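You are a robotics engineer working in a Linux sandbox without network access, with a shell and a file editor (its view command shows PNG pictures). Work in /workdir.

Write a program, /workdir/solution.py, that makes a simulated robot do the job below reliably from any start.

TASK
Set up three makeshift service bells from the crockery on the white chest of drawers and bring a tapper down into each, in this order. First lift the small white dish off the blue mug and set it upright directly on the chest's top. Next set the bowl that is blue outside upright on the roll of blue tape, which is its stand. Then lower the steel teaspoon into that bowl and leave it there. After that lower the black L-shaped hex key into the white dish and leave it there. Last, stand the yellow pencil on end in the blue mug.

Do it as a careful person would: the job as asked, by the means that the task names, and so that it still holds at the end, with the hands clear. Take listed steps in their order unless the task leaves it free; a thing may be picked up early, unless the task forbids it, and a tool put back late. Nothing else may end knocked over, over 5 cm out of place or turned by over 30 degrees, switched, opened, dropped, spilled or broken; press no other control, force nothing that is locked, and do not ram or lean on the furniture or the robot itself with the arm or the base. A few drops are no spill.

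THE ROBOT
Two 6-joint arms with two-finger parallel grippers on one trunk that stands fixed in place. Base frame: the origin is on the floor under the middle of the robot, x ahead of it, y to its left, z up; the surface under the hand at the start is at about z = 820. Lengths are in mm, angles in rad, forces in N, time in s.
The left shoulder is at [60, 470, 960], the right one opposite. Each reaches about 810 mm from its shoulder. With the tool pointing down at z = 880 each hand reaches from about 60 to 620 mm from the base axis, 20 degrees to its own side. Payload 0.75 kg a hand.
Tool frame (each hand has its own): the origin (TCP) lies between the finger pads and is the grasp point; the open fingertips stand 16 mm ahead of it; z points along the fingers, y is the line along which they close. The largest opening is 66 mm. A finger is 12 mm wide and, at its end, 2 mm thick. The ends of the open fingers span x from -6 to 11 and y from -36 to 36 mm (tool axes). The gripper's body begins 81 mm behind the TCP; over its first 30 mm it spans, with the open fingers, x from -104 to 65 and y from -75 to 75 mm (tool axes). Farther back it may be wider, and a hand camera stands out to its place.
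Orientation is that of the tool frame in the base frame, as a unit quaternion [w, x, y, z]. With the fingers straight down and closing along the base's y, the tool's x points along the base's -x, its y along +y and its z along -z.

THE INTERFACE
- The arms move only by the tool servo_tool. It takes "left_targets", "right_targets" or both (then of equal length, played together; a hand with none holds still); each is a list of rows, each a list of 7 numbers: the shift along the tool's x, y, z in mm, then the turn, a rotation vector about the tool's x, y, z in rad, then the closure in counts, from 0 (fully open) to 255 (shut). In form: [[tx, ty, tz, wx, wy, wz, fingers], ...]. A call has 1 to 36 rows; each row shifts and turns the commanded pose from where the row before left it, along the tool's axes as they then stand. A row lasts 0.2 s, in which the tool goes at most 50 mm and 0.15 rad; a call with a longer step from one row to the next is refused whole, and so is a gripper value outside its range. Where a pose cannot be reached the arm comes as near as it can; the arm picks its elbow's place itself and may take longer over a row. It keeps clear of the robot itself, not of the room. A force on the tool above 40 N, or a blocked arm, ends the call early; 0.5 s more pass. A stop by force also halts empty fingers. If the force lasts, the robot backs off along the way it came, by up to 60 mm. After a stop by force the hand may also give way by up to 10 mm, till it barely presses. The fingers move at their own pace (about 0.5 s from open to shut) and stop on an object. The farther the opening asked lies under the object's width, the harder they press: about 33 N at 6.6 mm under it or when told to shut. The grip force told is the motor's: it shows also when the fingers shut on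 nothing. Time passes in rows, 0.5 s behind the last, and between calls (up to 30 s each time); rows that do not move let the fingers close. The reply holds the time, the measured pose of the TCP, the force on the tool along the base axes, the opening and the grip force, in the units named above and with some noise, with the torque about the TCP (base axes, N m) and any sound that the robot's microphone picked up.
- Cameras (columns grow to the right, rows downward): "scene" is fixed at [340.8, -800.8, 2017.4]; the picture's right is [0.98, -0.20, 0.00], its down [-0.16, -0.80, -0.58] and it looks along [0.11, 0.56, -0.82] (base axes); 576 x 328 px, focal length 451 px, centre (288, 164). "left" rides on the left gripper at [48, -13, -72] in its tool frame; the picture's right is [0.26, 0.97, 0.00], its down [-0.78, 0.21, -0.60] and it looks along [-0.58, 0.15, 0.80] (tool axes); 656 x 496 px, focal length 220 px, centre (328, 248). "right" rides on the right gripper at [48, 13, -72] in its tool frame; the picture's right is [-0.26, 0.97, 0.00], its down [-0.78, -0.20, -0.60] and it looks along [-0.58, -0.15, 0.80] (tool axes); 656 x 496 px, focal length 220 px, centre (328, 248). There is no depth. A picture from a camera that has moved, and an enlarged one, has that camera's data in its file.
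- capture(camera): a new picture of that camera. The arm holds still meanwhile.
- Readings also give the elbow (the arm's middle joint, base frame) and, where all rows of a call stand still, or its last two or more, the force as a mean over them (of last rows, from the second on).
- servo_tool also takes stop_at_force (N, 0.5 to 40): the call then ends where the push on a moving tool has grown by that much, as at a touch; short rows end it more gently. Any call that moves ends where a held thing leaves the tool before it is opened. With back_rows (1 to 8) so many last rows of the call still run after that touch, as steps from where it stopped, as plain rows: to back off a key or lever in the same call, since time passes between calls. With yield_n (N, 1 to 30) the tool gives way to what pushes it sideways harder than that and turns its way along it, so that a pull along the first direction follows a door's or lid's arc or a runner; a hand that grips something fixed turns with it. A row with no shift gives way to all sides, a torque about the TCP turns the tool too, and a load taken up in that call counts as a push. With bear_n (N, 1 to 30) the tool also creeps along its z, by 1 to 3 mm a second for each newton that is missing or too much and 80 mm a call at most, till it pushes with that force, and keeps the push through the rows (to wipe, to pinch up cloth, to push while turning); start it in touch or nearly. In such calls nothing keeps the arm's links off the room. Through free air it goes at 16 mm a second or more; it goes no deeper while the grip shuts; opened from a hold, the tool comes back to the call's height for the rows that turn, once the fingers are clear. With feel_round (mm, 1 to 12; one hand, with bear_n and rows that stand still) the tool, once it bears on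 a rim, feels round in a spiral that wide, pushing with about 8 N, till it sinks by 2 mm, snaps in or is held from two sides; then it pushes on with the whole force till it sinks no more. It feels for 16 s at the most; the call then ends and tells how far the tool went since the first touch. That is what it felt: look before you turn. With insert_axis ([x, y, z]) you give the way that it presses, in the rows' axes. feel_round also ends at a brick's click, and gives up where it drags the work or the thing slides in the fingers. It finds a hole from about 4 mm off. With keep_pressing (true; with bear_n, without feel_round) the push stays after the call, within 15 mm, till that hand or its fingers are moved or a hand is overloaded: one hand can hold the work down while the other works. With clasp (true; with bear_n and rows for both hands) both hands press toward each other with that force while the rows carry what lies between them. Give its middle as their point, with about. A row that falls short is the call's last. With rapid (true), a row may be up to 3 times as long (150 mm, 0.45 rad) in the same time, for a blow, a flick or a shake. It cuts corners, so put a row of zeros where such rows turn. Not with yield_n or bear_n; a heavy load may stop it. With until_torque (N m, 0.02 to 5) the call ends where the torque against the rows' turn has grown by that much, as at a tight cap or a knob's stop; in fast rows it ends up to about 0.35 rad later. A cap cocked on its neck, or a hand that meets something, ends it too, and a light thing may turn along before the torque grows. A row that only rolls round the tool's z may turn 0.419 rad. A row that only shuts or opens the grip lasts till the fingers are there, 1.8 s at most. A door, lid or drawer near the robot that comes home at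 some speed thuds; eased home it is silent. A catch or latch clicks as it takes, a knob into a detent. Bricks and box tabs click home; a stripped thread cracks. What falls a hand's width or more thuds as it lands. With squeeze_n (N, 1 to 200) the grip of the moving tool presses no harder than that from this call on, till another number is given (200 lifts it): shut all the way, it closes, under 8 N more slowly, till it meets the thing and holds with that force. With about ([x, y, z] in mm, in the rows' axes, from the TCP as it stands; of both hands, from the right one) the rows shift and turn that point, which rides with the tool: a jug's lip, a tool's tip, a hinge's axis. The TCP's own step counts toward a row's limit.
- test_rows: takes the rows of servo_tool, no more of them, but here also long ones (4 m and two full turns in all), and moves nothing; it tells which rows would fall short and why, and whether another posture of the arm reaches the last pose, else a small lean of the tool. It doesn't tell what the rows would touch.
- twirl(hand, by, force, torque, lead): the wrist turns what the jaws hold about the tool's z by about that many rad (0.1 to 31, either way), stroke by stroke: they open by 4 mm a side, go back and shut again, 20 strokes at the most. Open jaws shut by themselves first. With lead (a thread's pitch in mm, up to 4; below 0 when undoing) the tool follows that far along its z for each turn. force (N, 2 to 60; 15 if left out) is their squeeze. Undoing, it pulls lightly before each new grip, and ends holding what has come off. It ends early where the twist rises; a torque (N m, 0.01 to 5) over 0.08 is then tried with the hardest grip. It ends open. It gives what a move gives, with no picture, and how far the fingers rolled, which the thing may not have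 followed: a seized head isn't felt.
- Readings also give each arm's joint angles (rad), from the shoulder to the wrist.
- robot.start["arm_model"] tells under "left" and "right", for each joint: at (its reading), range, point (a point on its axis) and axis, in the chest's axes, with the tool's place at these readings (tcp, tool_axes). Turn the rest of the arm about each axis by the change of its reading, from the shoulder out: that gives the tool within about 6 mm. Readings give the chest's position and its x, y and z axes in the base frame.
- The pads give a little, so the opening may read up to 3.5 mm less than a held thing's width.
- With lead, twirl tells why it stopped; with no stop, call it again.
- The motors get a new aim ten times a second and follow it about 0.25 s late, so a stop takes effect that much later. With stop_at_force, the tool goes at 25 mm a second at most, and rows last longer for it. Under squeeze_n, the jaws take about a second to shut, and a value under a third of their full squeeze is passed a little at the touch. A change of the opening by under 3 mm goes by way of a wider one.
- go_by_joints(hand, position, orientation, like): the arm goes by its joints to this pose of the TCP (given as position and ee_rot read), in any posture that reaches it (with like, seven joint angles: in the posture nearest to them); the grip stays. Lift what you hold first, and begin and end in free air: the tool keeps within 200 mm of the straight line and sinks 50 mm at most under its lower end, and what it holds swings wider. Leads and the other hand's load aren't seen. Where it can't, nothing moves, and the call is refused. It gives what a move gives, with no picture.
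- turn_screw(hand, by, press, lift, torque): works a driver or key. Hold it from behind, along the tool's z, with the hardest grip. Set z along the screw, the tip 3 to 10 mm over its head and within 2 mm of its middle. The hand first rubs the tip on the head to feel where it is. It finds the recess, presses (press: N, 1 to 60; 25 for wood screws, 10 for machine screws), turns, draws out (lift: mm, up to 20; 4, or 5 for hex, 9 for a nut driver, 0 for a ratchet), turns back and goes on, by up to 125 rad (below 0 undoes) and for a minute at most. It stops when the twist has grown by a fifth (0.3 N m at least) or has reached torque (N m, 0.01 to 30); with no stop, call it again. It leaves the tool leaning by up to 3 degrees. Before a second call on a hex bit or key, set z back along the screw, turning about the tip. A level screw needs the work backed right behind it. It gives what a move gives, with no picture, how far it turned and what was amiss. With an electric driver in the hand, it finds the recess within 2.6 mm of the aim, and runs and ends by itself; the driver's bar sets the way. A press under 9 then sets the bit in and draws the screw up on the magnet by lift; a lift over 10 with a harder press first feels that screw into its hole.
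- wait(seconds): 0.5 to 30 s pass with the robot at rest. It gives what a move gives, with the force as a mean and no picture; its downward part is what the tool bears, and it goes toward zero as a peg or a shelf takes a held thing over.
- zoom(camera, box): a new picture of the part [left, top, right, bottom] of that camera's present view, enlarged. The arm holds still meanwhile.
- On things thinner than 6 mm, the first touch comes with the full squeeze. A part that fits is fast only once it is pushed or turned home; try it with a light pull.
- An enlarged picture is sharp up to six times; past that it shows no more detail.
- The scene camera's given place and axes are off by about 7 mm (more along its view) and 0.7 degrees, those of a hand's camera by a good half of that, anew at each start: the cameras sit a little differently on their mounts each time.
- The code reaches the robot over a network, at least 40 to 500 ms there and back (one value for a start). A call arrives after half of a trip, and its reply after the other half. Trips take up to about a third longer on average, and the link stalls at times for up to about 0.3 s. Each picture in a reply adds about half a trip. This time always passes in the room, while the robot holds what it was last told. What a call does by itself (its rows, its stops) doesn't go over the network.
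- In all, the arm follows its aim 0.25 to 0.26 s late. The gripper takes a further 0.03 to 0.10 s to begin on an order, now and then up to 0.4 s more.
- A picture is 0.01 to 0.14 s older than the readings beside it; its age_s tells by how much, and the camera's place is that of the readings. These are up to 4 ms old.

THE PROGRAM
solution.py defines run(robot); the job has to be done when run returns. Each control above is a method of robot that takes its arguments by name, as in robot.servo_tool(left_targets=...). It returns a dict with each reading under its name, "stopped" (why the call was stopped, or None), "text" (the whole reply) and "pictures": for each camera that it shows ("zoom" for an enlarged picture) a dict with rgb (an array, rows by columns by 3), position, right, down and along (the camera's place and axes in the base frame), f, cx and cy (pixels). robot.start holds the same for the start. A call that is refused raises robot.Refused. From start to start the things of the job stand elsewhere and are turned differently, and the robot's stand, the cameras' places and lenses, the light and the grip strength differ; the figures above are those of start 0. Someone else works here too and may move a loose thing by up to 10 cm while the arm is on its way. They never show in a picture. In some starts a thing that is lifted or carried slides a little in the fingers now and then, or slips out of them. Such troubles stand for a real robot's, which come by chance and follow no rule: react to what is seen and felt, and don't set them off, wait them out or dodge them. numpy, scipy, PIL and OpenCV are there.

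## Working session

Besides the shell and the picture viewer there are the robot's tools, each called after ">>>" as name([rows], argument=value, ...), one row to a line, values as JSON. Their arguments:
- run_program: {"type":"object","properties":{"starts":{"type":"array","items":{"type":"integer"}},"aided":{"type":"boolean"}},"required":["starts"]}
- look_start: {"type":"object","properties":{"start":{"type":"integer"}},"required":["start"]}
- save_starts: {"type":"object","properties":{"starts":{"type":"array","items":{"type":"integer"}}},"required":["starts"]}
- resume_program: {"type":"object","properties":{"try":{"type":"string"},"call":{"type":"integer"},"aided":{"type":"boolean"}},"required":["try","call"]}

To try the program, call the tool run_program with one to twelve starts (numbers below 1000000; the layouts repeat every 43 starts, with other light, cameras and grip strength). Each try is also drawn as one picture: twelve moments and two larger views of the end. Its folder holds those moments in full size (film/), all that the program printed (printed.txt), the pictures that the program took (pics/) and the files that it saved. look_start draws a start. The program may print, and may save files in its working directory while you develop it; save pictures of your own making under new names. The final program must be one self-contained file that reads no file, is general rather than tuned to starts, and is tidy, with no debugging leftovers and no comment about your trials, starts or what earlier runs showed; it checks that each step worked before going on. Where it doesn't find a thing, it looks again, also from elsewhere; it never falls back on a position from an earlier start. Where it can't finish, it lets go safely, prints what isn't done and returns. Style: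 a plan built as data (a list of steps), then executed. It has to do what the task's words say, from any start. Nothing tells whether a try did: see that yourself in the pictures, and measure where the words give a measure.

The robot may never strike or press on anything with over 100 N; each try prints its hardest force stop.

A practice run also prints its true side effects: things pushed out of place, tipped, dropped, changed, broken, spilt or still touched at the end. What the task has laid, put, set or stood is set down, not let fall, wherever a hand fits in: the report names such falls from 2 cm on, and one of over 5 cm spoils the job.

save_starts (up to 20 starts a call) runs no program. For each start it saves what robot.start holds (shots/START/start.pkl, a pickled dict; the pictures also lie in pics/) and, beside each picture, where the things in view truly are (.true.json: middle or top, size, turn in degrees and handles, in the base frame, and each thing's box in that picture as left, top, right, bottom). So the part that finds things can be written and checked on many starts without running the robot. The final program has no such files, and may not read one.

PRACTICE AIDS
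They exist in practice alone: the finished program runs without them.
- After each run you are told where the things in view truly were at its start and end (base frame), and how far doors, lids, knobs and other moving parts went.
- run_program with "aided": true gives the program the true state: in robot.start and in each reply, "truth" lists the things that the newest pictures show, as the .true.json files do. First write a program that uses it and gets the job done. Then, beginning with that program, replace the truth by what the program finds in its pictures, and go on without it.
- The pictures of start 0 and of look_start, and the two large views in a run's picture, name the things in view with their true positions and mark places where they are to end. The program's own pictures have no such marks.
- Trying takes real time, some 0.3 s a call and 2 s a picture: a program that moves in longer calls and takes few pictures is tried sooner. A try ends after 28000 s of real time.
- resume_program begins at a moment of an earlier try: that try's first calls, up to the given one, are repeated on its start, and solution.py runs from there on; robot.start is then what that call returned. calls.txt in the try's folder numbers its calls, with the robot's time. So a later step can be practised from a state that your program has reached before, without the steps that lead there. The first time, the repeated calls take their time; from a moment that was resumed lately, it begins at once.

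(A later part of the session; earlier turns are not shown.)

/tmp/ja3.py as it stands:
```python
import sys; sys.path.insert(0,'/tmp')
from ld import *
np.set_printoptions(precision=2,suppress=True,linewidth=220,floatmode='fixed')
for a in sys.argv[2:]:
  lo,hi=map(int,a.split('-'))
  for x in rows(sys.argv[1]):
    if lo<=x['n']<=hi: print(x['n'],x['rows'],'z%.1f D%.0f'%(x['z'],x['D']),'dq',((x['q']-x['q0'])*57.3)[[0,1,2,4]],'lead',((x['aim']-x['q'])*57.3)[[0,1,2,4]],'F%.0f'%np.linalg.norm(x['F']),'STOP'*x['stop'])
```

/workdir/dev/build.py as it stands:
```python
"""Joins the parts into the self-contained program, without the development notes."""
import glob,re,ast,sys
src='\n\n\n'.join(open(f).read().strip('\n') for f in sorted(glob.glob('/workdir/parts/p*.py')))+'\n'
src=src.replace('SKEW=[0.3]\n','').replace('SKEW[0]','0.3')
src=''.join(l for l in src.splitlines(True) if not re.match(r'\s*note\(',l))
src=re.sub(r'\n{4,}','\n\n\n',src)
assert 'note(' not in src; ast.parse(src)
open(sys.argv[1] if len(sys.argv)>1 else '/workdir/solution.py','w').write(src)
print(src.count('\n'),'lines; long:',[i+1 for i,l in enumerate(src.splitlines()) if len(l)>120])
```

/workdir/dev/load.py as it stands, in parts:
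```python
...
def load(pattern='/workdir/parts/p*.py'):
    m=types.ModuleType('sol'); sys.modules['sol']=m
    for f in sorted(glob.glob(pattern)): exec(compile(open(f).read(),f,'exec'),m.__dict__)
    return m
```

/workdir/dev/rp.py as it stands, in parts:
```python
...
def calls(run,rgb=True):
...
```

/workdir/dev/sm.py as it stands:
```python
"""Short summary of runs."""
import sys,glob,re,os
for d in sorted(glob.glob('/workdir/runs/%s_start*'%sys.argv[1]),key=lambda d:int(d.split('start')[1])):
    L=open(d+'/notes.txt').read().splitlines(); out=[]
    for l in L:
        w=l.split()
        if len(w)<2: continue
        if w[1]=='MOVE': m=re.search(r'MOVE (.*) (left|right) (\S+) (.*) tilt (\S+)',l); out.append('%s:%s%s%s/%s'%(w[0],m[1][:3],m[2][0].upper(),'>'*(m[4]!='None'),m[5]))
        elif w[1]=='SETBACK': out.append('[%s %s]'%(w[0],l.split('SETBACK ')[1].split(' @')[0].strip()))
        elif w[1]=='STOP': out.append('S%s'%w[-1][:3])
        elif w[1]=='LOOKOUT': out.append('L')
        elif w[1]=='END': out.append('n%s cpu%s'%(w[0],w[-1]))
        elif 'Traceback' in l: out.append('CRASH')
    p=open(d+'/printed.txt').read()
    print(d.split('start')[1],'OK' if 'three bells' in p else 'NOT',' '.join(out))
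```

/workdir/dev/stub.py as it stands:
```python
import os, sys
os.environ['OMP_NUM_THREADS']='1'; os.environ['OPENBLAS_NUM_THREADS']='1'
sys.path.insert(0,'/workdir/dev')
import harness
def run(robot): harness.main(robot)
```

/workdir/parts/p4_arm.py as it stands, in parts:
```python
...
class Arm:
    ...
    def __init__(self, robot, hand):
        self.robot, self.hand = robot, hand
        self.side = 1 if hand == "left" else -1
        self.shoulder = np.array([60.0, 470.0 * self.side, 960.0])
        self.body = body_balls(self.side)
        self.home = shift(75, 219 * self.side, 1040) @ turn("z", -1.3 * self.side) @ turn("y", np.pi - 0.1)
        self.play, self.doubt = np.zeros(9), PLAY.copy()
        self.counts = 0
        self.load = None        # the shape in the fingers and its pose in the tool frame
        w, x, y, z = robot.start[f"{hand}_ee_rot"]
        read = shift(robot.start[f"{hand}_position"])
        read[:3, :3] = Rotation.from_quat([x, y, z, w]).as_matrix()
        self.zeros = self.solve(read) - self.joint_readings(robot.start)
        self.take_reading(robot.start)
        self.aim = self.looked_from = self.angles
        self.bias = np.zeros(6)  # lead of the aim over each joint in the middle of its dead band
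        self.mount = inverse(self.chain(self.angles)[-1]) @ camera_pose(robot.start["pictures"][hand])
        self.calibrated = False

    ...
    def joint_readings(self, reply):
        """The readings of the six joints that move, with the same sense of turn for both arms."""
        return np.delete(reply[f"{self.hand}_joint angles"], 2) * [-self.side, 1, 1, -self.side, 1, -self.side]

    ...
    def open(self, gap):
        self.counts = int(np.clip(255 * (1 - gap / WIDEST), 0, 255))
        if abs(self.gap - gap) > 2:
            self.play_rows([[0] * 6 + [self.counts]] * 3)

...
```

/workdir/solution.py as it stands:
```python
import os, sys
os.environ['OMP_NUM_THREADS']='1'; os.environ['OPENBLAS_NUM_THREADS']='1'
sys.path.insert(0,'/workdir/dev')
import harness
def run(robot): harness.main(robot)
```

```bash
cd /workdir; cp -r parts bak/parts_c; python dev/build.py; cat /tmp/ld.py; sed -n 95,112p runs/018_start26/calls.txt | cut -c1-260; python /tmp/ja3.py 018_start26 95-112; grep -n "^ *\(9[0-9]\|10[0-9]\|11[0-9]\) " runs/018_start26/notes.txt | cut -c1-220
```

```text
1710 lines; long: [196, 213, 227, 310, 1187, 1566]
import sys; sys.path.insert(0,'/workdir/dev')
from rp import *; from load import load
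S=load(); S.note=lambda *a:None
np.set_printoptions(precision=2,suppress=True,linewidth=220)
class F: pass
def rows(run):
    d,C=calls(run); f=F(); f.start=C[0][3]; arms={h:S.Arm(f,h) for h in('left','right')}
    for n,name,kw,r in C:
        if name!='servo_tool': continue
        h='left' if 'left_targets' in kw else 'right'; a=arms[h]; q0=a.angles.copy(); a0=a.aim.copy(); a.take_reading(r); P=a.chain(a.aim)[-1]
        for t in kw[h+'_targets']: P=P@S.nudged(np.eye(4),np.array(t[:6]))
        a.aim=a.angles if r['stopped'] else a.solve(P)
        fr=a.chain(a.angles); arm=[np.cross(fr[k][:3,'xyz'.index('zyyzyz'[k])],fr[-1][:3,3]-fr[k][:3,3])[2]/1000 for k in range(6)]
        yield dict(run=run,n=n,h=h,q0=q0,q=a.angles.copy(),a0=a0,aim=a.aim.copy(),gap=r[h+'_finger_gap'],grip=r[h+'_grip_force'],stop=bool(r['stopped']),lever=np.array(arm),rows=len(kw[h+'_targets']),z=fr[-1][2,3],F=r[h+'_ft_force'],D=np.linalg.norm(a.wrist(fr[-1])))
if __name__=='__main__':
    R=[x for d in sorted(glob.glob('/workdir/runs/013_*')) for x in rows(os.path.basename(d))]
    pickle.dump(R,open('/tmp/ld.pkl','wb'))
    import matplotlib; matplotlib.use('Agg'); import matplotlib.pyplot as plt
    fig,ax=plt.subplots(2,6,figsize=(18,8))
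    for j in range(6):
        for row,sel in enumerate((lambda x:x['grip']<5,lambda x:x['grip']>15 and x['gap']>8.5)):
            X=[x for x in R if sel(x) and not x['stop'] and x['z']>850]
            dq=np.array([x['q'][j]-x['q0'][j] for x in X])*57.3; L=np.array([x['aim'][j]-x['q'][j] for x in X])*57.3
            ax[row,j].scatter(np.arcsinh(dq*5),L,s=4,c=[int(x['run'].split('start')[1]) for x in X],cmap='tab20'); ax[row,j].grid(); ax[row,j].set_ylim(-2,2)
    plt.tight_layout(); plt.savefig('/workdir/out/a.png',dpi=75)
95 190.7 s servo_tool
96 192.2 s servo_tool
97 194.4 s servo_tool
98 198.2 s servo_tool
99 198.4 s capture
100 198.8 s zoom
101 199.2 s zoom
102 199.5 s zoom
103 199.9 s zoom
104 200.2 s zoom
105 208.0 s servo_tool
106 212.8 s servo_tool
107 213.1 s capture
108 216.3 s servo_tool
109 219.1 s servo_tool
110 221.3 s servo_tool
111 221.5 s capture
112 232.5 s servo_tool
95 3 z872.6 D447 dq [0.00 0.00 0.00 0.06] lead [-0.22  0.10  0.51 -0.18] F5 
96 4 z929.0 D461 dq [-0.06 -4.93 -4.13  9.23] lead [-0.10 -1.36 -0.83  0.25] F9 
97 7 z909.3 D418 dq [ 15.01  10.37   6.30 -22.58] lead [-22.41 -38.65  35.70   5.49] F7 
98 15 z1039.8 D362 dq [ 41.08 -42.86  25.90  27.62] lead [-0.01 -0.73 -0.01  0.73] F13 
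105 10 z862.6 D419 dq [ 2.18  5.04 -0.17 -5.84] lead [-20.30 -16.18  49.58   3.56] F14 
106 19 z1050.3 D485 dq [ 39.14   8.77 -19.02  63.55] lead [-17.14  25.31  27.75  23.19] F12 
108 11 z943.6 D580 dq [  4.30  20.00 -39.71 -19.94] lead [-23.30  22.10  39.76  10.14] F30 
109 10 z888.2 D572 dq [-5.21 -2.46  4.70 -3.27] lead [-24.17  16.59  43.61  -1.30] F23 
110 7 z846.9 D590 dq [  0.40  12.09 -12.20  24.41] lead [-25.55  15.61  54.84 -13.36] F32 
112 4 z846.8 D596 dq [ 0.92  2.92 -5.10  2.69] lead [0.00 0.00 0.00 0.00] F16 STOP
40:  93 touch [13.4 11.   8.1  5.5  2.9  1.8  2.1  2.3] 
41:  94 release [ 0.7  1.3  1.5  0.3 -0.8  0.1]  @ [467 -80] z[818 891] y63 t1
42: 104 map mug 0.93 dish 1.00 bowl 1.00 tape 1.00 bott 0.70 
43: 104 map penc? 0.99 hex  1.00 spoo? 0.68 
44: 105 MAP mug [ 484 -261  820] t0 | tape [609 146 820] t0 | bott [479 323 819] t0 | hex  [429 152 819] t0 | dish [518  51 820] t0 | bowl [482 -80 820] t0 | penc [ 378 -200  819] t0 | spoo [377  50 820] t0
45: 105 TRUTH dish [505  52 831] y84 t0 | bowl [467 -80 854] y63 t0 | tape [595 147 832] y63 t0 | poon [365  57 827] y179 t0 |  key [404 143 822] y132 t0 | ncil [ 364 -201  824] y62 t0 | mug [ 469 -243  867] y91 t0 
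46: 105 MOVE bowl left 0.4 None tilt 23 
47: 107 locate 0.00 [0. 0. 0. 0. 0. 0.] [0. 0. 0.] 
48: 111 locate 0.60 [-0.  -0.8 -0.5  2.1 -0.3 -1.4] [ 2.2 -3.5  2. ] 
49: 111 find bowl 0.00/0.00/0.00 [0. 0. 0. 0. 0. 0.]  @ [467 -80] z[820 888] y63 t0
50: 111 SETBACK the bowl is not where it was  @ [467 -80] z[820 888] y63 t0
51: 112 STOP stopped in row 4 (left hand): the force on the tool passed its limit at 40 N (the readings 600.3161994183354 
```

>>> run_program(starts=[44,45])

```text
start 44: the program ran to its end; ended at 419 s after 297 calls; force stops 2, the hardest at 40 N; side effects: none; picture: runs/019_start44/film.png
truly, at the start (base frame, mm): small dish middle [528.0, -140.0, 926.0], turned 90.0 degrees; white chest top top [511.0, 100.0, 820.0], turned -90.0 degrees; cereal bowl middle [661.0, -92.0, 854.0], turned 177.0 degrees; masking tape middle [573.0, 277.0, 832.0], turned 88.0 degrees; teaspoon middle [343.0, 93.0, 827.0], turned 100.0 degrees; hex key middle [400.0, 283.0, 822.0], turned -150.0 degrees; pencil middle [297.0, -105.0, 824.0], turned 97.0 degrees; mug middle [528.0, -122.0, 867.0], turned 90.0 degrees; lid middle [528.0, 450.0, 1030.0], turned -110.0 degrees
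truly, at the end (base frame, mm): small dish middle [366.0, -49.0, 831.0], turned 61.0 degrees; white chest top top [511.0, 100.0, 820.0], turned -90.0 degrees; cereal bowl middle [574.0, 277.0, 871.0], turned -91.0 degrees; masking tape middle [573.0, 277.0, 832.0], turned 88.0 degrees; teaspoon middle [581.0, 252.0, 883.0], turned 106.0 degrees; hex key middle [381.0, -52.0, 838.0], turned 166.0 degrees; pencil middle [546.0, -144.0, 898.0], turned 158.0 degrees; mug middle [527.0, -122.0, 867.0], turned 90.0 degrees
truly, parts that move: top white chest drawer slides from 0 (shut) to 343 (open) mm: 0 at the start, 0 to 0 on the way, 0 at the end; second white chest drawer slides from 0 (shut) to 343 (open) mm: 0 at the start, 0 to 0 on the way, 0 at the end
Setback: the bowl is not where it was.
The three bells are set up, each with its tapper.

start 45: the program ran to its end; ended at 443 s after 301 calls; force stops 3, the hardest at 40 N; side effects: none; picture: runs/019_start45/film.png
truly, at the start (base frame, mm): small dish middle [470.0, -180.0, 926.0], turned 90.0 degrees; white chest top top [511.0, 200.0, 820.0], turned -90.0 degrees; cereal bowl middle [640.0, -123.0, 854.0], turned -162.0 degrees; masking tape middle [549.0, 95.0, 832.0], turned 39.0 degrees; teaspoon middle [354.0, 32.0, 827.0], turned -174.0 degrees; hex key middle [353.0, 119.0, 822.0], turned 9.0 degrees; pencil middle [352.0, -33.0, 824.0], turned 12.0 degrees; mug middle [470.0, -162.0, 867.0], turned 90.0 degrees; lid middle [470.0, 410.0, 1030.0], turned -110.0 degrees
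truly, at the end (base frame, mm): small dish middle [364.0, -121.0, 831.0], turned 85.0 degrees; cereal bowl middle [553.0, 98.0, 870.0], turned 153.0 degrees; masking tape middle [553.0, 98.0, 832.0], turned 40.0 degrees; teaspoon middle [578.0, 91.0, 883.0], turned 166.0 degrees; hex key middle [370.0, -136.0, 838.0], turned 118.0 degrees; pencil middle [471.0, -161.0, 898.0], turned -83.0 degrees; mug middle [470.0, -162.0, 867.0], turned 90.0 degrees; lid middle [470.0, 410.0, 1030.0], turned -110.0 degrees
truly, parts that move: top white chest drawer slides from 0 (shut) to 343 (open) mm: 0 at the start, 0 to 0 on the way, 0 at the end; second white chest drawer slides from 0 (shut) to 343 (open) mm: 0 at the start, 0 to 0 on the way, 0 at the end
The three bells are set up, each with its tapper.
```

```bash
cd /workdir; cp dev/stub.py /workdir/dev/stub_copy.py; cp solution.py bak/solution_fallback1.py; cat > /tmp/txt.py <<'E'
import sys; sys.path.insert(0,'/workdir/dev')
from rp import *
import numpy as np
np.set_printoptions(precision=2,suppress=True,linewidth=200)
d,C=calls(sys.argv[1]); lo,hi=map(int,sys.argv[2].split('-'))
for n,name,kw,r in C:
    if lo<=n<=hi and name=='servo_tool':
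        h='left' if 'left_targets' in kw else 'right'
        print(n,h,len(kw[h+'_targets']),r[h+'_position'],r[h+'_joint angles']); print('   ',r['text'][:int(sys.argv[3]) if len(sys.argv)>3 else 300].replace('\n',' | '))
        if len(sys.argv)>4: print(np.array(kw[h+'_targets']))
E
python /tmp/txt.py 018_start26 96-106 330; python /tmp/txt.py 018_start26 97-97 10 1;  python /tmp/txt.py 018_start26 105-105 10 1
```

```text
96 right 4 [400.1, -115.9, 928.3] [0.859, 0.326, 0.0, 1.609, -0.166, 0.918, -1.218]
    clock: 192.2 | left_position: [41.4, 50.7, 1014.7] | left_ee_rot: [0.276, 0.649, 0.707, 0.047] | left_ft_force: [-0.3, -3.1, -0.6] | left_ft_torque: [0.03, 0.04, 0.02] | left_finger_gap: 66.2 | left_grip_force: 0.1 | left_joint angles: [1.862, 0.087, 0.0, 1.719, -0.579, 1.222, 0.55] | left_elbow: [34.3, 386.2, 1252.8] | right_position: [400.1, -1
97 left 7 [134.9, 12.1, 909.0] [1.604, 0.284, 0.0, 1.822, -0.656, 0.833, -0.033]
    clock: 194.4 | left_position: [134.9, 12.1, 909.0] | left_ee_rot: [0.251, 0.818, 0.504, 0.115] | left_ft_force: [-0.1, -3.1, 6.2] | left_ft_torque: [0.31, -0.02, 0.32] | left_finger_gap: 66.2 | left_grip_force: 0.1 | left_joint angles: [1.604, 0.284, 0.0, 1.822, -0.656, 0.833, -0.033] | left_elbow: [55.0, 329.3, 1228.6] | right_position: [400.6, 
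98 right 15 [72.3, -218.7, 1039.4] [1.576, -0.422, 0.0, 2.061, -0.07, 1.4, 0.26]
    clock: 198.2 | left_position: [135.9, 12.6, 907.6] | left_ee_rot: [0.25, 0.819, 0.504, 0.116] | left_ft_force: [-1.4, 0.4, 5.0] | left_ft_torque: [0.26, 0.0, 0.29] | left_finger_gap: 66.2 | left_grip_force: 0.1 | left_joint angles: [1.602, 0.286, 0.0, 1.824, -0.656, 0.831, -0.035] | left_elbow: [53.9, 328.4, 1231.3] | right_position: [72.3, -218.
105 left 10 [127.8, 7.9, 863.0] [1.566, 0.372, 0.0, 1.819, -0.513, 0.731, -0.229]
    clock: 208.0 | left_position: [127.8, 7.9, 863.0] | left_ee_rot: [0.202, 0.857, 0.467, 0.082] | left_ft_force: [-0.3, 14.1, 2.9] | left_ft_torque: [0.3, -0.18, 0.1] | left_finger_gap: 66.2 | left_grip_force: 0.1 | left_joint angles: [1.566, 0.372, 0.0, 1.819, -0.513, 0.731, -0.229] | left_elbow: [59.6, 307.3, 1218.1] | left hand out of reach, app
106 left 19 [173.9, 34.3, 1049.8] [0.883, 0.525, 0.0, 1.487, 1.372, 1.84, -0.97]
    clock: 212.8 | left_position: [173.9, 34.3, 1049.8] | left_ee_rot: [0.241, -0.547, -0.48, 0.642] | left_ft_force: [-8.4, 8.7, 0.3] | left_ft_torque: [0.12, -0.3, 0.3] | left_finger_gap: 66.2 | left_grip_force: 0.1 | left_joint angles: [0.883, 0.525, 0.0, 1.487, 1.372, 1.84, -0.97] | left_elbow: [189.4, 315.1, 1190.8] | right_position: [71.7, -220
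97 left 7 [134.9, 12.1, 909.0] [1.604, 0.284, 0.0, 1.822, -0.656, 0.833, -0.033]
    clock: 194
[[-0.37 -0.41 -0.    0.   -0.   -0.    0.  ]
 [-8.4   6.95 31.4  -0.01 -0.    0.11  0.  ]
 [-2.76  7.   31.54 -0.01  0.    0.11  0.  ]
 [ 2.57  5.55 31.1   0.    0.    0.11  0.  ]
 [ 7.15  2.74 30.12  0.01  0.    0.11  0.  ]
 [10.64 -1.19 28.66  0.02  0.    0.11  0.  ]
 [ 0.    0.    0.    0.    0.    0.    0.  ]]
105 left 10 [127.8, 7.9, 863.0] [1.566, 0.372, 0.0, 1.819, -0.513, 0.731, -0.229]
    clock: 208
[[ -0.    -0.     0.     0.    -0.    -0.     0.  ]
 [ -7.14 -14.16  20.26   0.07  -0.03   0.05   0.  ]
 [ -4.93 -15.76  19.75   0.07  -0.02   0.04   0.  ]
 [ -2.88 -17.23  19.07   0.08  -0.02   0.04   0.  ]
 [ -1.02 -18.58  18.25   0.09  -0.02   0.03   0.  ]
 [  0.64 -19.81  17.35   0.1   -0.02   0.03   0.  ]
 [  2.08 -20.92  16.39   0.11  -0.02   0.03   0.  ]
 [  3.31 -21.93  15.4    0.11  -0.02   0.02   0.  ]
 [  4.33 -22.84  14.43   0.12  -0.01   0.02   0.  ]
 [  0.     0.     0.     0.     0.     0.     0.  ]]
```

```bash
cd /workdir; cat > /tmp/pos.py <<'E'
import sys; sys.path.insert(0,'/workdir/dev')
from rp import *
import numpy as np
d,C=calls(sys.argv[1]); lo,hi=map(int,sys.argv[2].split('-')); h=sys.argv[3]; last=None
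for n,name,kw,r in C:
    if lo<=n<=hi and h+'_position' in r:
        p=np.array(r[h+'_position'])
        if last is None or np.linalg.norm(p-last)>2:
            t=r['text'].split('\n'); extra=[x for x in t if not x.split(':')[0].replace('left_','').replace('right_','') in ('clock','position','ee_rot','ft_force','ft_torque','finger_gap','grip_force','joint angles','elbow','chest position','chest axes')]
            print(n,name,list(kw)[:1],len(kw.get(h+'_targets',[])),p,r[h+'_joint angles'],' | '.join(extra)[:300])
        last=p
E
python /tmp/pos.py 018_start26 0-112 left; head -12 runs/018_start26/notes.txt | cut -c1-200
```

```text
0 start [] 0 [ 287.4   45.  1123.8] [1.08, 0.695, 0.0, 0.267, -0.002, 2.19, 1.079] 
1 servo_tool ['left_targets'] 10 [ 261.8   73.6 1167.9] [1.101, 0.527, 0.0, 0.408, -0.002, 2.199, 1.049] left hand out of reach, approached as far as the arm can: row 3 (row 3: joint 5 at its end (1 is at the shoulder); short by 12.0 mm and 0.017 rad) | left joints allow a turn about the tool's z of: [4.014, -1.92]
3 servo_tool ['left_targets'] 15 [ 94.3 142.8 907.3] [1.581, 0.012, 0.0, 2.105, -0.225, 1.0, 0.408] left joints allow a turn about the tool's z of: [3.316, -2.618]
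11 servo_tool ['left_targets'] 6 [ 11.4 210.5 934.1] [1.843, -0.332, 0.0, 2.365, -0.143, 0.93, 0.415] left joints allow a turn about the tool's z of: [3.491, -2.618]
53 servo_tool ['left_targets'] 6 [-64.  276.1 987.4] [2.25, -0.525, 0.0, 2.321, -0.138, 1.171, 0.768] left joints allow a turn about the tool's z of: [3.84, -2.269]
61 servo_tool ['left_targets'] 6 [-142.6  373.2 1046.3] [2.836, -0.456, 0.0, 2.066, -0.157, 1.527, 1.189] left joints allow a turn about the tool's z of: [4.189, -1.745]
62 servo_tool ['left_targets'] 10 [-192.4  163.9 1115.2] [2.428, 0.091, 0.0, 1.312, -0.337, 1.684, 0.916] left joints allow a turn about the tool's z of: [3.84, -2.094]
63 servo_tool ['left_targets'] 11 [  39.6   49.4 1010.7] [1.866, 0.103, 0.0, 1.712, -0.578, 1.227, 0.55] left joints allow a turn about the tool's z of: [3.491, -2.443]
97 servo_tool ['left_targets'] 7 [134.9  12.1 909. ] [1.604, 0.284, 0.0, 1.822, -0.656, 0.833, -0.033] left joints allow a turn about the tool's z of: [2.967, -2.967]
105 servo_tool ['left_targets'] 10 [127.8   7.9 863. ] [1.566, 0.372, 0.0, 1.819, -0.513, 0.731, -0.229] left hand out of reach, approached as far as the arm can: row 3 (row 3: the arm would meet the robot's body; short by 6.0 mm and 0.017 rad) | left joints allow a turn about the tool's z of: [2.793, -3.142]
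106 servo_tool ['left_targets'] 19 [ 173.9   34.3 1049.8] [0.883, 0.525, 0.0, 1.487, 1.372, 1.84, -0.97] left joints allow a turn about the tool's z of: [2.094, -4.014]
108 servo_tool ['left_targets'] 11 [346.7 -43.9 943.3] [0.808, 0.874, 0.0, 0.794, 0.838, 1.492, -0.058] left joints allow a turn about the tool's z of: [2.967, -2.967]
109 servo_tool ['left_targets'] 10 [358.6  -8.6 888.5] [0.899, 0.831, 0.0, 0.876, 0.33, 1.435, -0.672] left joints allow a turn about the tool's z of: [2.269, -3.665]
110 servo_tool ['left_targets'] 7 [331.4  39.7 847.3] [0.892, 1.042, 0.0, 0.663, 0.316, 1.861, -1.103] left joints allow a turn about the tool's z of: [1.92, -4.014]
112 servo_tool ['left_targets'] 4 [335.2  35.8 846.6] [0.876, 1.093, 0.0, 0.574, 0.361, 1.908, -1.042] left joints allow a turn about the tool's z of: [1.92, -4.014] | stops so far: 1, the hardest at 40 N | stopped in row 4 (left hand): the force on the tool passed its limit at 40 N (the readings are from after the stop); the commanded pose is now the measured one
  10 map mug? 0.92 dish? 0.87 bowl? 1.00 tape? 1.00 bott? 0.70 
  10 map penc? 0.98 hex ? 1.00 spoo? 0.63 
  11 MAP mug [ 485 -261  820] t0 | dish [ 483 -261  914] t0 | bowl [ 637 -108  820] t0 | tape [609 146 820] t0 | bott [479 323 819] t0 | penc [ 347 -159  819] t0 | hex  [429 152 819] t0 | spoo [378  5
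  11 TRUTH dish [ 470 -261  926] y90 t0 | bowl [ 622 -109  854] y64 t0 | tape [595 147 832] y63 t0 | poon [365  57 827] y179 t0 |  key [404 143 822] y132 t0 | ncil [ 334 -160  824] y62 t0 | mug [ 470 
  11 MOVE dish right 0.8 [519.7  56.7 820. ] tilt 34 
  13 locate 0.91 [-0.5  0.2 -0.2  0.9 -1.2  1.4] [ 7.6 -1.   0.5] 
  15 locate 0.87 [-0.4  0.3 -0.5  1.1 -0.6  1.5] [ 9.  -3.1  1.5] 
  15 find dish 0.90/1.00/2.44 [ 0.8 -1.1  0.1  0.   0.   0.1]  @ [ 470 -261] z[914 937] y90 t0
  18 locate 0.86 [-0.5  0.2 -0.6  1.  -0.4  1.6] [10.2 -4.1  0.2] 
  18 find dish 0.78/0.85/2.42 [-0.   0.2 -0.1 -0.   0.  -0. ]  @ [ 470 -261] z[914 937] y90 t0
  22 descend [24.9  6.9  0.1] [-0.8 -0.8  0.1  0.3  0.1 -0.1] 
  23 shut 6.6 [-0.2  0.  -0.4  0.6  0.4 -0.9]  @ [ 469 -262] z[914 938] y92 t1
```

```bash
cd /workdir; cat > /tmp/slips.py <<'E'
import sys,glob,os; sys.path.insert(0,'/workdir/dev')
from rp import *
import numpy as np
for d in sorted(glob.glob('/workdir/runs/01[0-8]_*')):
    try: _,C=calls(os.path.basename(d))
    except Exception as e: continue
    prev={}
    for n,name,kw,r in C:
        if name!='servo_tool': continue
        h='left' if 'left_targets' in kw else 'right'
        g=r[h+'_finger_gap']; p=np.array(r[h+'_position']); shut=kw[h+'_targets'][-1][6]==255
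        if 'out of reach' in r['text']: print('   OOR',os.path.basename(d),n,[l for l in r['text'].split('\n') if 'out of reach' in l][0][50:160])
        if h in prev and shut and prev[h][2] and prev[h][0]>2 and (g<1.5 or 'left the tool' in (r['stopped'] or '')):
            print(os.path.basename(d),n,h,'gap %.1f->%.1f'%(prev[h][0],g),'from',prev[h][1].astype(int),'to',p.astype(int),'rows',len(kw[h+'_targets']),'since shut',n-prev[h][3],'t %.1f'%(r['clock']-prev[h][4]),'grip %.0f'%prev[h][5],(r['stopped'] or '')[:70])
        prev[h]=(g,p,shut,prev[h][3] if h in prev and prev[h][2] and shut else n,prev[h][4] if h in prev and prev[h][2] and shut else r['clock'],r[h+'_grip_force'])
E
python /tmp/slips.py; ls runs | cut -d_ -f1 | uniq -c | tr '\n' ' '; ls runs | grep 013 | tr '\n' ' '; python - <<'E'
import pickle
s=pickle.load(open('/workdir/shots/0/start.pkl','rb'))
for h in ('left','right'): print([j['range'] for j in s['arm_model'][h]['joints']] if 'joints' in s['arm_model'][h] else s['arm_model'][h])
E
```

```text
010_start21 42 left gap 3.1->0.0 from [474  98 924] to [428 112 939] rows 11 since shut 2 t 4.0 grip 34 stopped in row 8 (left hand): the held thing left the tool; the comman
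010_start21 153 left gap 9.1->0.2 from [474  92 881] to [474  95 941] rows 5 since shut 1 t 1.7 grip 33 
012_start9 371 right gap 3.3->0.1 from [249 231 897] to [250 239 956] rows 4 since shut 3 t 5.8 grip 32 stopped in row 4 (right hand): the held thing left the tool; the comma
   OOR 012_start9 467 arm can: row 1 (row 1: the arm can't take that pose from this posture; short by 0.0 mm and 0.07 rad)
   OOR 013_start14 298 arm can: row 18 (row 18: joint 5 at its end (1 is at the shoulder); short by 11.0 mm and 0.0 rad)
013_start8 19 right gap 3.9->0.0 from [ 498 -271  938] to [ 497 -269  975] rows 5 since shut 1 t 1.7 grip 24 
013_start8 38 right gap 4.3->0.0 from [ 523 -364  941] to [ 524 -366  980] rows 4 since shut 1 t 1.5 grip 24 
013_start8 444 right gap 4.5->0.0 from [410 -49 959] to [425 -36 879] rows 6 since shut 30 t 73.1 grip 24 
014_start8 553 right gap 4.6->0.0 from [ 410 -162  887] to [ 411 -162  929] rows 2 since shut 3 t 3.2 grip 24 
018_start19 161 right gap 4.4->0.0 from [341  -1 900] to [428 -83 928] rows 10 since shut 4 t 5.9 grip 32 stopped in row 10 (right hand): the held thing left the tool; the comm
018_start20 140 left gap 6.9->0.0 from [355  42 879] to [356  40 953] rows 7 since shut 3 t 3.9 grip 24 stopped in row 7 (left hand): the held thing left the tool; the comman
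018_start20 193 left gap 7.5->1.4 from [365  55 842] to [364  55 882] rows 5 since shut 1 t 1.5 grip 25 
018_start20 242 left gap 7.8->0.1 from [375  44 955] to [478 181 992] rows 17 since shut 4 t 7.0 grip 25 stopped in row 13 (left hand): the held thing left the tool; the comma
018_start25 181 left gap 4.4->0.1 from [401 152 883] to [401 154 944] rows 6 since shut 3 t 4.1 grip 29 
   OOR 018_start26 1 rm can: row 3 (row 3: joint 5 at its end (1 is at the shoulder); short by 12.0 mm and 0.017 rad)
   OOR 018_start26 2 rm can: row 1 (row 1: joint 5 at its end (1 is at the shoulder); short by 9.0 mm and 0.017 rad)
   OOR 018_start26 105 rm can: row 3 (row 3: the arm would meet the robot's body; short by 6.0 mm and 0.017 rad)
018_start8 104 left gap 10.2->0.0 from [561  44 922] to [ 547   78 1034] rows 14 since shut 7 t 12.2 grip 23 stopped in row 13 (left hand): the held thing left the tool; the comma
018_start9 145 left gap 6.2->0.1 from [297 114 839] to [296 116 881] rows 5 since shut 1 t 1.7 grip 32 
      1 003       1 004       1 005      12 006       1 007       4 008      12 009       3 010       2 011       2 012      12 013       2 014       1 015       2 016       2 017      12 018       2 019 013_start10 013_start11 013_start12 013_start13 013_start14 013_start15 013_start2 013_start4 013_start5 013_start6 013_start7 013_start8 {'at': [0.87476, 0.14853, 0.0, 1.16239, -0.00157, 1.84062, 0.87389], 'range': [[-3.05433, 3.05433], [-1.81514, 1.22173], [0.0, 0.0], [0.03491, 3.10669], [-3.05433, 3.05433], [-1.8326, 2.19911], [-3.05433, 3.05433]], 'point': [[60.0, 470.0, -48.0], [60.0, 470.0, 0.0], [60.0, 470.0, 0.0], [126.2, 390.7, 287.9], [250.1, 242.4, 339.3], [312.1, 168.2, 365.0], [311.6, 169.1, 260.2]], 'axis': [[0.0, 0.0, -1.0], [0.7674, 0.6411, 0.0], [0.0, 0.0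, 0.0], [0.7674, 0.6411, 0.0], [-0.6196, 0.7417, -0.257], [0.7672, 0.6414, 0.0015], [0.0053, -0.0086, 0.9999]], 'slides': [False, False, False, False, False, False, False], 'tcp': [311.1, 170.0, 165.2], 'tool_axes': [[-1.0, -0.0002, 0.0045], [-0.0002, 1.0, 0.0086], [-0.0045, 0.0086, -1.0]]}
{'at': [1.05296, 0.33283, 0.0, 0.8971, 0.00087, 1.9251, 1.05069], 'range': [[-3.05433, 3.05433], [-1.81514, 1.22173], [0.0, 0.0], [0.03491, 3.10669], [-3.05433, 3.05433], [-1.8326, 2.19911], [-3.05433, 3.05433]], 'point': [[60.0, -470.0, -48.1], [60.0, -470.0, 0.0], [60.0, -470.0, 0.0], [136.4, -335.9, 264.1], [229.7, -172.2, 330.9], [276.3, -90.3, 364.4], [275.6, -91.5, 259.6]], 'axis': [[0.0, 0.0, 1.0], [-0.8689, 0.495, 0.0], [0.0, 0.0, 0.0], [-0.8689, 0.495, 0.0], [0.4665, 0.8189, 0.3343], [-0.869, 0.4948, 0.0008], [-0.0074, -0.0113, -0.9999]], 'slides': [False, False, False, False, False, False, False], 'tcp': [274.9, -92.5, 164.6], 'tool_axes': [[-1.0, -0.0018, 0.0066], [-0.0019, 0.9999, -0.0113], [-0.0066, -0.0113, -0.9999]]}
```

```bash
cd /workdir; cat > /tmp/moved.py <<'E'
import sys,glob,os; sys.path.insert(0,'/workdir/dev')
from rp import *
import numpy as np
for d in sorted(glob.glob('/workdir/runs/0*_*')):
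    try: _,C=calls(os.path.basename(d))
    except Exception as e: continue
    last={}; grip=-1; st={}
    for n,name,kw,r in C:
        if name=='servo_tool':
            h='left' if 'left_targets' in kw else 'right'
            if kw[h+'_targets'][-1][6]==255: grip=n
            st=(h,np.array(r[h+'_position']))
        for t in r.get('truth',[]):
            if 'centre' not in t or t['name'] in('lid',): continue
            c=np.array(t['centre'])
            if t['name'] in last:
                m,c0=last[t['name']]
                if np.linalg.norm(c-c0)>15 and grip<m and abs(c[2]-c0[2])<4: print(os.path.basename(d),m,n,t['name'],c0.astype(int),(c-c0).astype(int),st[0],(st[1]-c0).astype(int))
            last[t['name']]=(n,c)
E
python /tmp/moved.py
```

```text
008_start3 147 148 hex key [319 190 822] [ 30 -51   0] left [-17   1  53]
009_start1 246 247 pencil [ 297 -105  824] [ 14 -49   0] right [  4 -42  51]
009_start11 64 65 cereal bowl [604  60 854] [-48  73   0] left [-43  49  68]
009_start11 257 258 pencil [539 -72 897] [-12 -11   1] left [-424  287  190]
009_start12 136 137 teaspoon [312 117 827] [34 43  0] left [ 7 23 83]
009_start12 137 138 teaspoon [346 160 827] [10 13  0] left [-26 -19  83]
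009_start4 153 154 teaspoon [402 -81 827] [ 71 -69   0] left [-39  -1  50]
011_start3 62 63 cereal bowl [585  27 854] [ 65 -31   0] left [-74  -1  68]
013_start13 140 141 teaspoon [ 360 -111  827] [ 15 -26   0] left [-3  7 72]
013_start5 95 96 cereal bowl [497 -41 854] [ 59 -34   0] left [-49  54  62]
013_start8 98 99 cereal bowl [566 -69 854] [-13 -56   0] left [ 6 85 88]
013_start8 99 100 cereal bowl [ 553 -125  854] [ -4 -17   0] left [ 19 141  88]
016_start16 116 117 cereal bowl [592 -62 854] [-25  43   0] right [-41  68  95]
018_start1 58 59 cereal bowl [661 -92 854] [ -8 -71   0] right [-41 -67  63]
018_start1 59 60 cereal bowl [ 653 -163  854] [ -2 -19   0] right [-33   3  63]
018_start16 96 97 cereal bowl [486   2 854] [85  1  0] left [-46  54  63]
018_start17 84 85 cereal bowl [507 -32 854] [ -4 -30   0] left [-46  59  88]
018_start17 85 86 cereal bowl [503 -62 854] [ -3 -26   0] left [-42  89  88]
018_start17 86 87 cereal bowl [500 -88 854] [ -4 -37   0] left [-53 131 149]
018_start18 58 59 cereal bowl [ 682 -122  854] [21 54  0] right [-41 -71  50]
018_start26 95 96 pencil [ 334 -160  824] [ 30 -41   0] right [ 66  44 104]
```

```bash
cd /workdir; grep -v locate runs/018_start20/notes.txt | sed -n '/^ 1[2-9][0-9]/,$p' | cut -c1-230 | head -70; ls runs/018_start20/pics | tail -30 | tr '\n' ' '
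```

```text
 122 map mug 0.99 dish 0.89 bowl 0.88 tape 0.78 bott 0.73 
 122 map penc 0.99 hex  1.00 spoo 0.76 
 122 MAP mug [ 472 -171  820] t0 | tape [496 225 820] t0 | bott [472 413 819] t0 | penc [ 342 -153  819] t0 | hex  [366 202 820] t0 | spoo [331  10 819] t0 | dish [403 -34 820] t0 | bowl [495 226 837] t0
 122 TRUTH dish [401 -41 831] y133 t0 | bowl [494 219 871] y-62 t2 | tape [494 219 832] y-165 t0 | poon [326   9 827] y-126 t0 |  key [378 191 822] y-106 t0 | ncil [ 341 -161  824] y107 t0 | mug [ 470 -161  867] y90 t0 
 122 MOVE spoon left 0.4 None tilt 15 
 125 find spoon 0.94/0.84/1.73 [ 2.2  3.6 -0.1 -0.   0.  -1.7]  @ [326   9] z[820 834] y-126 t0
 127 find spoon 0.78/0.81/1.67 [-0.3  0.  -0.1 -0.   0.  -0.8]  @ [326   9] z[820 834] y-126 t0
 130 descend [ 4.9 -0.8] [-0.3 -0.6 -0.8 -0.1  0.1 -0.2] 
 135 touch [ 8.2  3.6 -0.1 -0.1 -0.1  0.6] 
 137 shut 6.9 [-1.4  1.2 -0.5  0.3  0.3 -0.4]  @ [327   8] z[818 836] y-128 t8
 140 STOP stopped in row 7 (left hand): the held thing left the tool; the commanded pose is now the  540.0320894110445 
 140 SETBACK the spoon has slipped from the fingers  @ [335  14] z[816 839] y-130 t18
 150 map mug 0.99 dish 0.89 bowl 0.89 tape 0.78 bott 0.73 
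 150 map penc 0.99 hex  1.00 spoo? 0.68 
 150 MAP mug [ 472 -171  820] t0 | tape [496 225 820] t0 | bott [472 413 819] t0 | penc [ 342 -153  819] t0 | hex  [366 202 820] t0 | dish [403 -34 820] t0 | bowl [495 226 837] t0 | spoo [341  17 819] t0
 150 TRUTH dish [401 -41 831] y133 t0 | bowl [494 219 871] y-62 t2 | tape [494 219 832] y-165 t0 | poon [335  14 827] y-130 t18 |  key [378 191 822] y-106 t0 | ncil [ 341 -161  824] y107 t0 | mug [ 470 -161  867] y90 t0 
 150 MOVE spoon left 0.5 None tilt 15 
 153 find spoon 0.78/0.74/1.55 [-12.3   2.2  -0.    0.   -0.   -3.6]  @ [335  14] z[816 839] y-130 t18
 155 find spoon 0.70/0.74/1.49 [ 0.  -0.2 -0.1  0.  -0.  -0.9]  @ [335  14] z[816 839] y-130 t18
 158 descend [ 6.6 -1. ] [ 0.2 -0.5 -1.  -0.2 -0.1 -0.1] 
 163 touch [8.  6.6 2.4 1.5 1.8 2.1] 
 165 shut 1.7 [-0.9  1.9  1.6  0.3  0.4  0.3]  @ [332  17] z[810 853] y-124 t92
 165 SETBACK the fingers have no sound grip on the spoon  @ [332  17] z[810 853] y-124 t92
 171 map mug 0.99 dish 0.97 bowl 0.90 tape 0.78 bott 0.73 
 171 map penc 0.99 hex  1.00 spoo? 0.73 
 171 MAP mug [ 472 -171  820] t0 | tape [496 225 820] t0 | bott [472 413 819] t0 | penc [ 342 -153  819] t0 | hex  [366 202 820] t0 | dish [403 -34 820] t1 | bowl [495 226 837] t1 | spoo [344  12 819] t0
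 171 TRUTH dish [401 -41 831] y133 t0 | bowl [494 219 871] y-62 t2 | tape [494 219 832] y-165 t0 | poon [340  11 827] y-116 t18 |  key [378 191 822] y-106 t0 | ncil [ 341 -161  824] y107 t0 | mug [ 470 -161  867] y90 t0 
 171 MOVE spoon left 0.9 None tilt 15 
 176 find spoon 0.78/0.64/1.50 [-2.9  5.1 -0.   0.  -0.  -1.9]  @ [340  11] z[816 839] y-116 t18
 180 find spoon 0.75/0.69/1.30 [ 4.5  7.7 -0.1 -0.   0.  -0.1]  @ [340  11] z[816 839] y-116 t18
 184 descend [3.7 0.3] [ 0.5  0.6  0.3  0.1 -0.1  0. ] 
 190 touch [9.3 7.  4.3 1.8 0.2 0.2 0.3] 
 192 shut 7.5 [-2.7 -0.3  1.   0.2 -0.1  0.1]  @ [339  11] z[816 838] y-115 t16
 194 SETBACK the spoon has slid in the fingers  @ [338  11] z[843 886] y-110 t90
 202 descend [15.9  3.5 -0.8] [-1.1  0.3 -0.8  0.1  0.1 -0.1] 
 206 touch [12.2  9.3  7.2  6.9  7.4] 
 207 release [-0.2  0.6  7.4  0.   0.1 -0.1]  @ [341  -1] z[810 851] y-110 t90
 215 map mug 0.99 dish 1.00 bowl 0.89 tape 0.78 bott 0.73 
 215 map penc 0.99 hex  1.00 spoo 0.72 
 215 MAP mug [ 472 -171  820] t0 | tape [496 225 820] t0 | bott [472 413 819] t0 | penc [ 342 -153  819] t0 | hex  [366 202 820] t0 | dish [403 -34 820] t1 | bowl [495 226 837] t1 | spoo [350   2 819] t0
 215 TRUTH dish [401 -41 831] y133 t0 | bowl [494 219 871] y-62 t2 | tape [494 219 832] y-165 t0 | poon [349  -6 827] y-111 t18 |  key [378 191 822] y-106 t0 | ncil [ 341 -161  824] y107 t0 | mug [ 470 -161  867] y90 t0 
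 215 MOVE spoon left 1.5 None tilt 15 
 218 find spoon 0.76/1.00/1.31 [ -11.6 -110.9   -0.1    0.     0.  -145.3]  @ [349  -6] z[816 839] y-111 t18
 218 SETBACK the spoon is not where it was  @ [349  -6] z[816 839] y-111 t18
 223 map mug 0.99 dish 1.00 bowl 0.89 tape 0.78 bott 0.73 
 223 map penc 0.99 hex  1.00 spoo? 0.69 
 223 MAP mug [ 472 -171  820] t0 | tape [496 225 820] t0 | bott [472 413 819] t0 | penc [ 342 -153  819] t0 | hex  [366 202 820] t0 | dish [403 -34 820] t1 | bowl [496 227 837] t1 | spoo [352   2 819] t0
 223 TRUTH dish [401 -41 831] y133 t0 | bowl [494 219 871] y-62 t2 | tape [494 219 832] y-165 t0 | poon [349  -6 827] y-111 t18 |  key [378 191 822] y-106 t0 | ncil [ 341 -161  824] y107 t0 | mug [ 470 -161  867] y90 t0 
 223 MOVE spoon left 1.5 None tilt 15 
 225 find spoon 0.67/0.98/1.83 [ 2.7 -1.2  0.1  0.  -0.  -5.3]  @ [349  -6] z[816 839] y-111 t18
 227 find spoon 0.71/0.83/1.73 [-0.2 -0.1  0.1  0.  -0.  -0.2]  @ [349  -6] z[816 839] y-111 t18
 230 descend [ 5.3 -2.2] [-1.7  0.7 -2.2  0.3  0.4 -0.2] 
 236 touch [6.8 5.9 3.8 1.2 0.2 0.2 0.2] 
 238 shut 7.2 [-1.2  1.   0.3 -0.   0.3 -0.3]  @ [351  -6] z[816 839] y-113 t18
 242 STOP stopped in row 13 (left hand): the held thing left the tool; the commanded pose is now the 552.4039310532371 
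 242 SETBACK the spoon has slipped from the fingers  @ [516 139] z[816 839] y-144 t168
 250 map mug 0.99 dish 0.86 bowl 0.90 tape 0.78 bott 0.73 
 250 map penc 0.99 hex  1.00 spoo? 0.60 
 250 MAP mug [ 472 -171  820] t0 | tape [496 225 820] t0 | bott [472 413 819] t0 | penc [ 342 -153  819] t0 | hex  [366 202 820] t0 | dish [403 -34 820] t1 | bowl [497 226 837] t1 | spoo [521 143 819] t0
 250 TRUTH dish [401 -41 831] y133 t0 | bowl [494 219 871] y-62 t1 | tape [494 219 832] y-165 t0 | poon [515 138 828] y-146 t176 |  key [378 191 822] y-106 t0 | ncil [ 341 -161  824] y107 t0 | mug [ 470 -161  867] y90 t0 
 253 map mug 0.99 dish 0.86 bowl 0.91 tape 0.78 bott 0.73 
 253 map penc 0.99 hex  1.00 spoo? 0.60 
 253 MAP mug [ 472 -171  820] t0 | tape [496 225 820] t0 | bott [472 413 819] t0 | penc [ 342 -153  819] t1 | hex  [366 202 820] t0 | dish [403 -34 820] t1 | bowl [497 226 837] t1 | spoo [520 143 819] t0
 253 TRUTH dish [401 -41 831] y133 t0 | bowl [494 219 871] y-62 t1 | tape [494 219 832] y-165 t0 | poon [515 138 828] y-146 t176 |  key [378 191 822] y-106 t0 | ncil [ 341 -161  824] y107 t0 | mug [ 470 -161  867] y90 t0 
 253 END cpu 134 
247_zoom.json 247_zoom.png 248_zoom.json 248_zoom.png 251_left.json 251_left.png 255_scene.json 255_scene.png 256_zoom.json 256_zoom.png 257_zoom.json 257_zoom.png 259_left.json 259_left.png 261_left.json 261_left.png 275_left.json 275_left.png 284_scene.json 284_scene.png 285_zoom.json 285_zoom.png 286_zoom.json 286_zoom.png 287_scene.json 287_scene.png 288_zoom.json 288_zoom.png 289_zoom.json 289_zoom.png 
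```

```bash
cd /workdir; python dev/sm.py 018; python /tmp/ja3.py 018_start8 96-105; grep -n "shut\|STOP" runs/018_start13/notes.txt runs/018_start25/notes.txt | cut -c1-150
```

```text
1 OK L 10:disR>/17 52:bowR>/23 [60 the bowl is not where it was] 67:bowR>/18 105:bowL/18 138:spoL/0 181:hexL/15 L 225:penR/25 L n276 cpu157
8 OK 6:disR>/17 45:bowR>/18 83:bowL/40 S571 S570 S572 S570 [104 the bowl has slipped from the fingers] 113:bowL/16 151:spoR>/15 189:spoL/0 234:hexR/15 281:penR/25 [287 the pencil is not where it was] 293:penR/25 n347 cpu173
9 OK 7:disR>/17 46:bowR>/23 85:bowL/18 128:spoL/0 [145 the spoon has slipped from the fingers] 151:spoL/0 196:hexL/0 249:penR/25 n297 cpu96
13 OK 5:disR>/17 47:bowR>/18 84:bowL/47 S578 S578 S579 [108 the left arm is held up] 133:bowL/47 S584 S586 S586 S586 [156 the left arm is held up] S586 S586 S587 191:bowL/47 S574 S576 233:spoL/30 288:hexL/0 332:penR/12 n394 cpu125
16 OK 9:disR>/17 46:bowR>/34 92:bowL/18 [98 the bowl is not where it was] 105:bowL/18 153:spoL/0 203:hexL>/0 242:hexR/15 305:penR/12 n354 cpu117
17 OK 5:disR>/17 41:bowR>/18 80:bowL/18 [86 the bowl is not where it was] 93:bowR>/18 128:bowL/22 172:spoL/30 222:hexL/0 262:penR/12 L n316 cpu96
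18 NOT 7:disR>/23 46:bowR>/34 [63 the fingers have no sound grip on the bowl] n77 cpu34
19 OK 5:disR>/17 46:bowR/18 91:spoR/15 140:hexR/30 S550 [161 the hex key has slipped from the fingers] 169:hexR/15 218:penR/25 n271 cpu92
20 NOT 5:disR>/17 45:bowR>/34 86:bowL/18 122:spoL/15 S540 [140 the spoon has slipped from the fingers] 150:spoL/15 [165 the fingers have no sound grip on the spoon] 171:spoL/15 [194 the spoon has slid in the fingers] 215:spoL/15 [218 the spoon is not where it was] 223:spoL/15 S552 [242 the spoon has slipped from the fingers] n253 cpu134
22 OK L 12:disR>/17 45:bowR>/23 95:bowL/18 134:spoR>/30 181:spoL/0 225:hexL/0 267:penR/25 n317 cpu96
25 NOT L 12:disR>/17 58:bowL/40 S570 S569 106:spoL/0 160:hexL/15 [181 the hex key has slipped from the fingers] 187:hexL/15 [209 the hex key can't be set down as it is held] 219:hexL/30 [238 the hex key can't be set down as it is held] n254 cpu81
26 OK 11:disR>/34 63:bowR>/18 105:bowL/23 [111 the bowl is not where it was] S600 123:bowL/23 172:spoL/0 218:hexL/15 264:penR/12 n318 cpu89
96 3 z879.1 D570 dq [ 0.00  0.52  0.00 -1.03] lead [ 0.18 -0.20  0.54 -0.71] F5 
97 7 z878.2 D569 dq [ 0.11  0.06  0.17 -0.40] lead [ 0.06 -0.25  0.36 -0.31] F5 
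98 5 z881.0 D570 dq [-0.17 -0.80 -0.46  4.93] lead [0.00 0.00 0.00 0.00] F2 STOP
99 6 z907.4 D570 dq [ 0.06 -2.46  0.17  0.06] lead [0.00 0.00 0.00 0.00] F1 STOP
100 5 z907.0 D570 dq [0.00 0.00 0.00 0.40] lead [ 0.14 -2.75 -0.60 -0.11] F12 
101 4 z918.6 D570 dq [ 0.00 -0.69 -0.40 -0.40] lead [ 0.18 -3.19 -0.51 -0.52] F17 
103 9 z923.2 D571 dq [ 0.34 -0.80 -0.29  3.84] lead [0.00 0.00 0.00 0.00] F5 STOP
104 14 z1035.5 D570 dq [  0.69 -11.75   0.52   9.28] lead [0.00 0.00 0.00 0.00] F9 STOP
105 3 z1035.5 D570 dq [ 0.00  0.00  0.06 -0.17] lead [-0.00 -0.00 -0.06  0.17] F2 
runs/018_start13/notes.txt:12:  16 shut 2.4 [ 0.9 -0.9 -0.3 -0.2 -0.2 -0.4]  @ [ 523 -294] z[913 941] y95 t3
runs/018_start13/notes.txt:32:  58 shut 9.8 [ 0.6  0.3 -0.8  0.2 -0.3 -0.1]  @ [ 581 -145] z[820 888] y90 t0
runs/018_start13/notes.txt:53: 105 shut 11.1 [ 1.1  0.8 -1.6  0.3 -0.2  0. ]  @ [ 528 -110] z[819 890] y89 t1
runs/018_start13/notes.txt:54: 106 STOP stopped in row 5 (left hand): the force on the tool passed its limit at 40 N (the readings 578.2379185216323 
runs/018_start13/notes.txt:55: 107 STOP stopped in row 6 (left hand): the force on the tool passed its limit at 40 N (the readings 578.4237243408862 
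runs/018_start13/notes.txt:56: 108 STOP stopped in row 7 (left hand): the force on the tool passed its limit at 40 N (the readings 579.7684155152895 
runs/018_start13/notes.txt:75: 151 shut 9.5 [-2.3 -1.1  1.2 -0.3 -0.  -0.2]  @ [ 528 -113] z[819 890] y91 t1
runs/018_start13/notes.txt:76: 152 STOP stopped in row 5 (left hand): the force on the tool passed its limit at 40 N (the readings 584.8927138457394 
runs/018_start13/notes.txt:77: 154 STOP stopped in row 4 (left hand): the force on the tool passed its limit at 40 N (the readings 586.5972754506133 
runs/018_start13/notes.txt:78: 155 STOP stopped in row 7 (left hand): the force on the tool passed its limit at 40 N (the readings 586.4106705417356 
runs/018_start13/notes.txt:79: 156 STOP stopped in row 6 (left hand): the force on the tool passed its limit at 40 N (the readings 586.9856590083436 
runs/018_start13/notes.txt:81: 157 STOP stopped in row 3 (left hand): the force on the tool passed its limit at 40 N (the readings 586.7857483083957 
runs/018_start13/notes.txt:82: 163 STOP stopped in row 3 (left hand): the force on the tool passed its limit at 40 N (the readings 586.1292647838001 
runs/018_start13/notes.txt:85: 168 STOP stopped in row 3 (left hand): the force on the tool passed its limit at 40 N (the readings 587.9725942151151 
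runs/018_start13/notes.txt:101: 203 shut 10.0 [-0.   0.5 -0.7  0.1 -0.   0. ]  @ [ 536 -103] z[816 897] y91 t4
runs/018_start13/notes.txt:102: 204 STOP stopped in row 4 (left hand): the force on the tool passed its limit at 40 N (the readings 574.2613315221741 
runs/018_start13/notes.txt:105: 208 STOP stopped in row 4 (left hand): the force on the tool passed its limit at 40 N (the readings 576.2270834696302 
runs/018_start13/notes.txt:128: 255 shut 4.9 [-1.  -3.7  2.2 -0.9 -0.4  0.1]  @ [ 355 -113] z[816 839] y99 t20
runs/018_start13/notes.txt:149: 305 shut 4.7 [-0.6  3.6  4.6 -0.2 -0.2  0.2]  @ [454 102] z[820 826] y6 t2
runs/018_start13/notes.txt:169: 348 shut 5.8 [-0.9 -1.3  1.1  0.1  0.4  0.3]  @ [ 412 -165] z[820 828] y-92 t4
runs/018_start25/notes.txt:16:  23 shut 2.8 [ 1.2 -2.  -1.  -0.1 -0.4 -0.4]  @ [ 471 -223] z[911 941] y92 t3
runs/018_start25/notes.txt:36:  72 shut 9.5 [-0.6  2.1 -2.4  0.1  0.4  0.2]  @ [576 -56] z[819 890] y-177 t1
runs/018_start25/notes.txt:37:  73 STOP stopped in row 5 (left hand): the force on the tool passed its limit at 40 N (the readings 570.3071950947183 
runs/018_start25/notes.txt:40:  77 STOP stopped in row 4 (left hand): the force on the tool passed its limit at 40 N (the readings 569.6748811143692 
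runs/018_start25/notes.txt:63: 126 shut 6.2 [0.2 2.8 1.3 0.5 0.4 0.5]  @ [363  18] z[820 834] y9 t0
runs/018_start25/notes.txt:83: 178 shut 4.4 [ 2.2 -1.8 -0.1 -0.6 -0.6  0.3]  @ [401 134] z[820 825] y157 t0
runs/018_start25/notes.txt:97: 207 shut 4.7 [ 0.1 -1.3 -3.5 -0.2 -0.4 -0.2]  @ [442 274] z[820 825] y-174 t180
runs/018_start25/notes.txt:112: 236 shut 4.9 [ 0.4 -0.1 -4.3  0.2 -0.2  0.1]  @ [444 297] z[820 825] y177 t180
```

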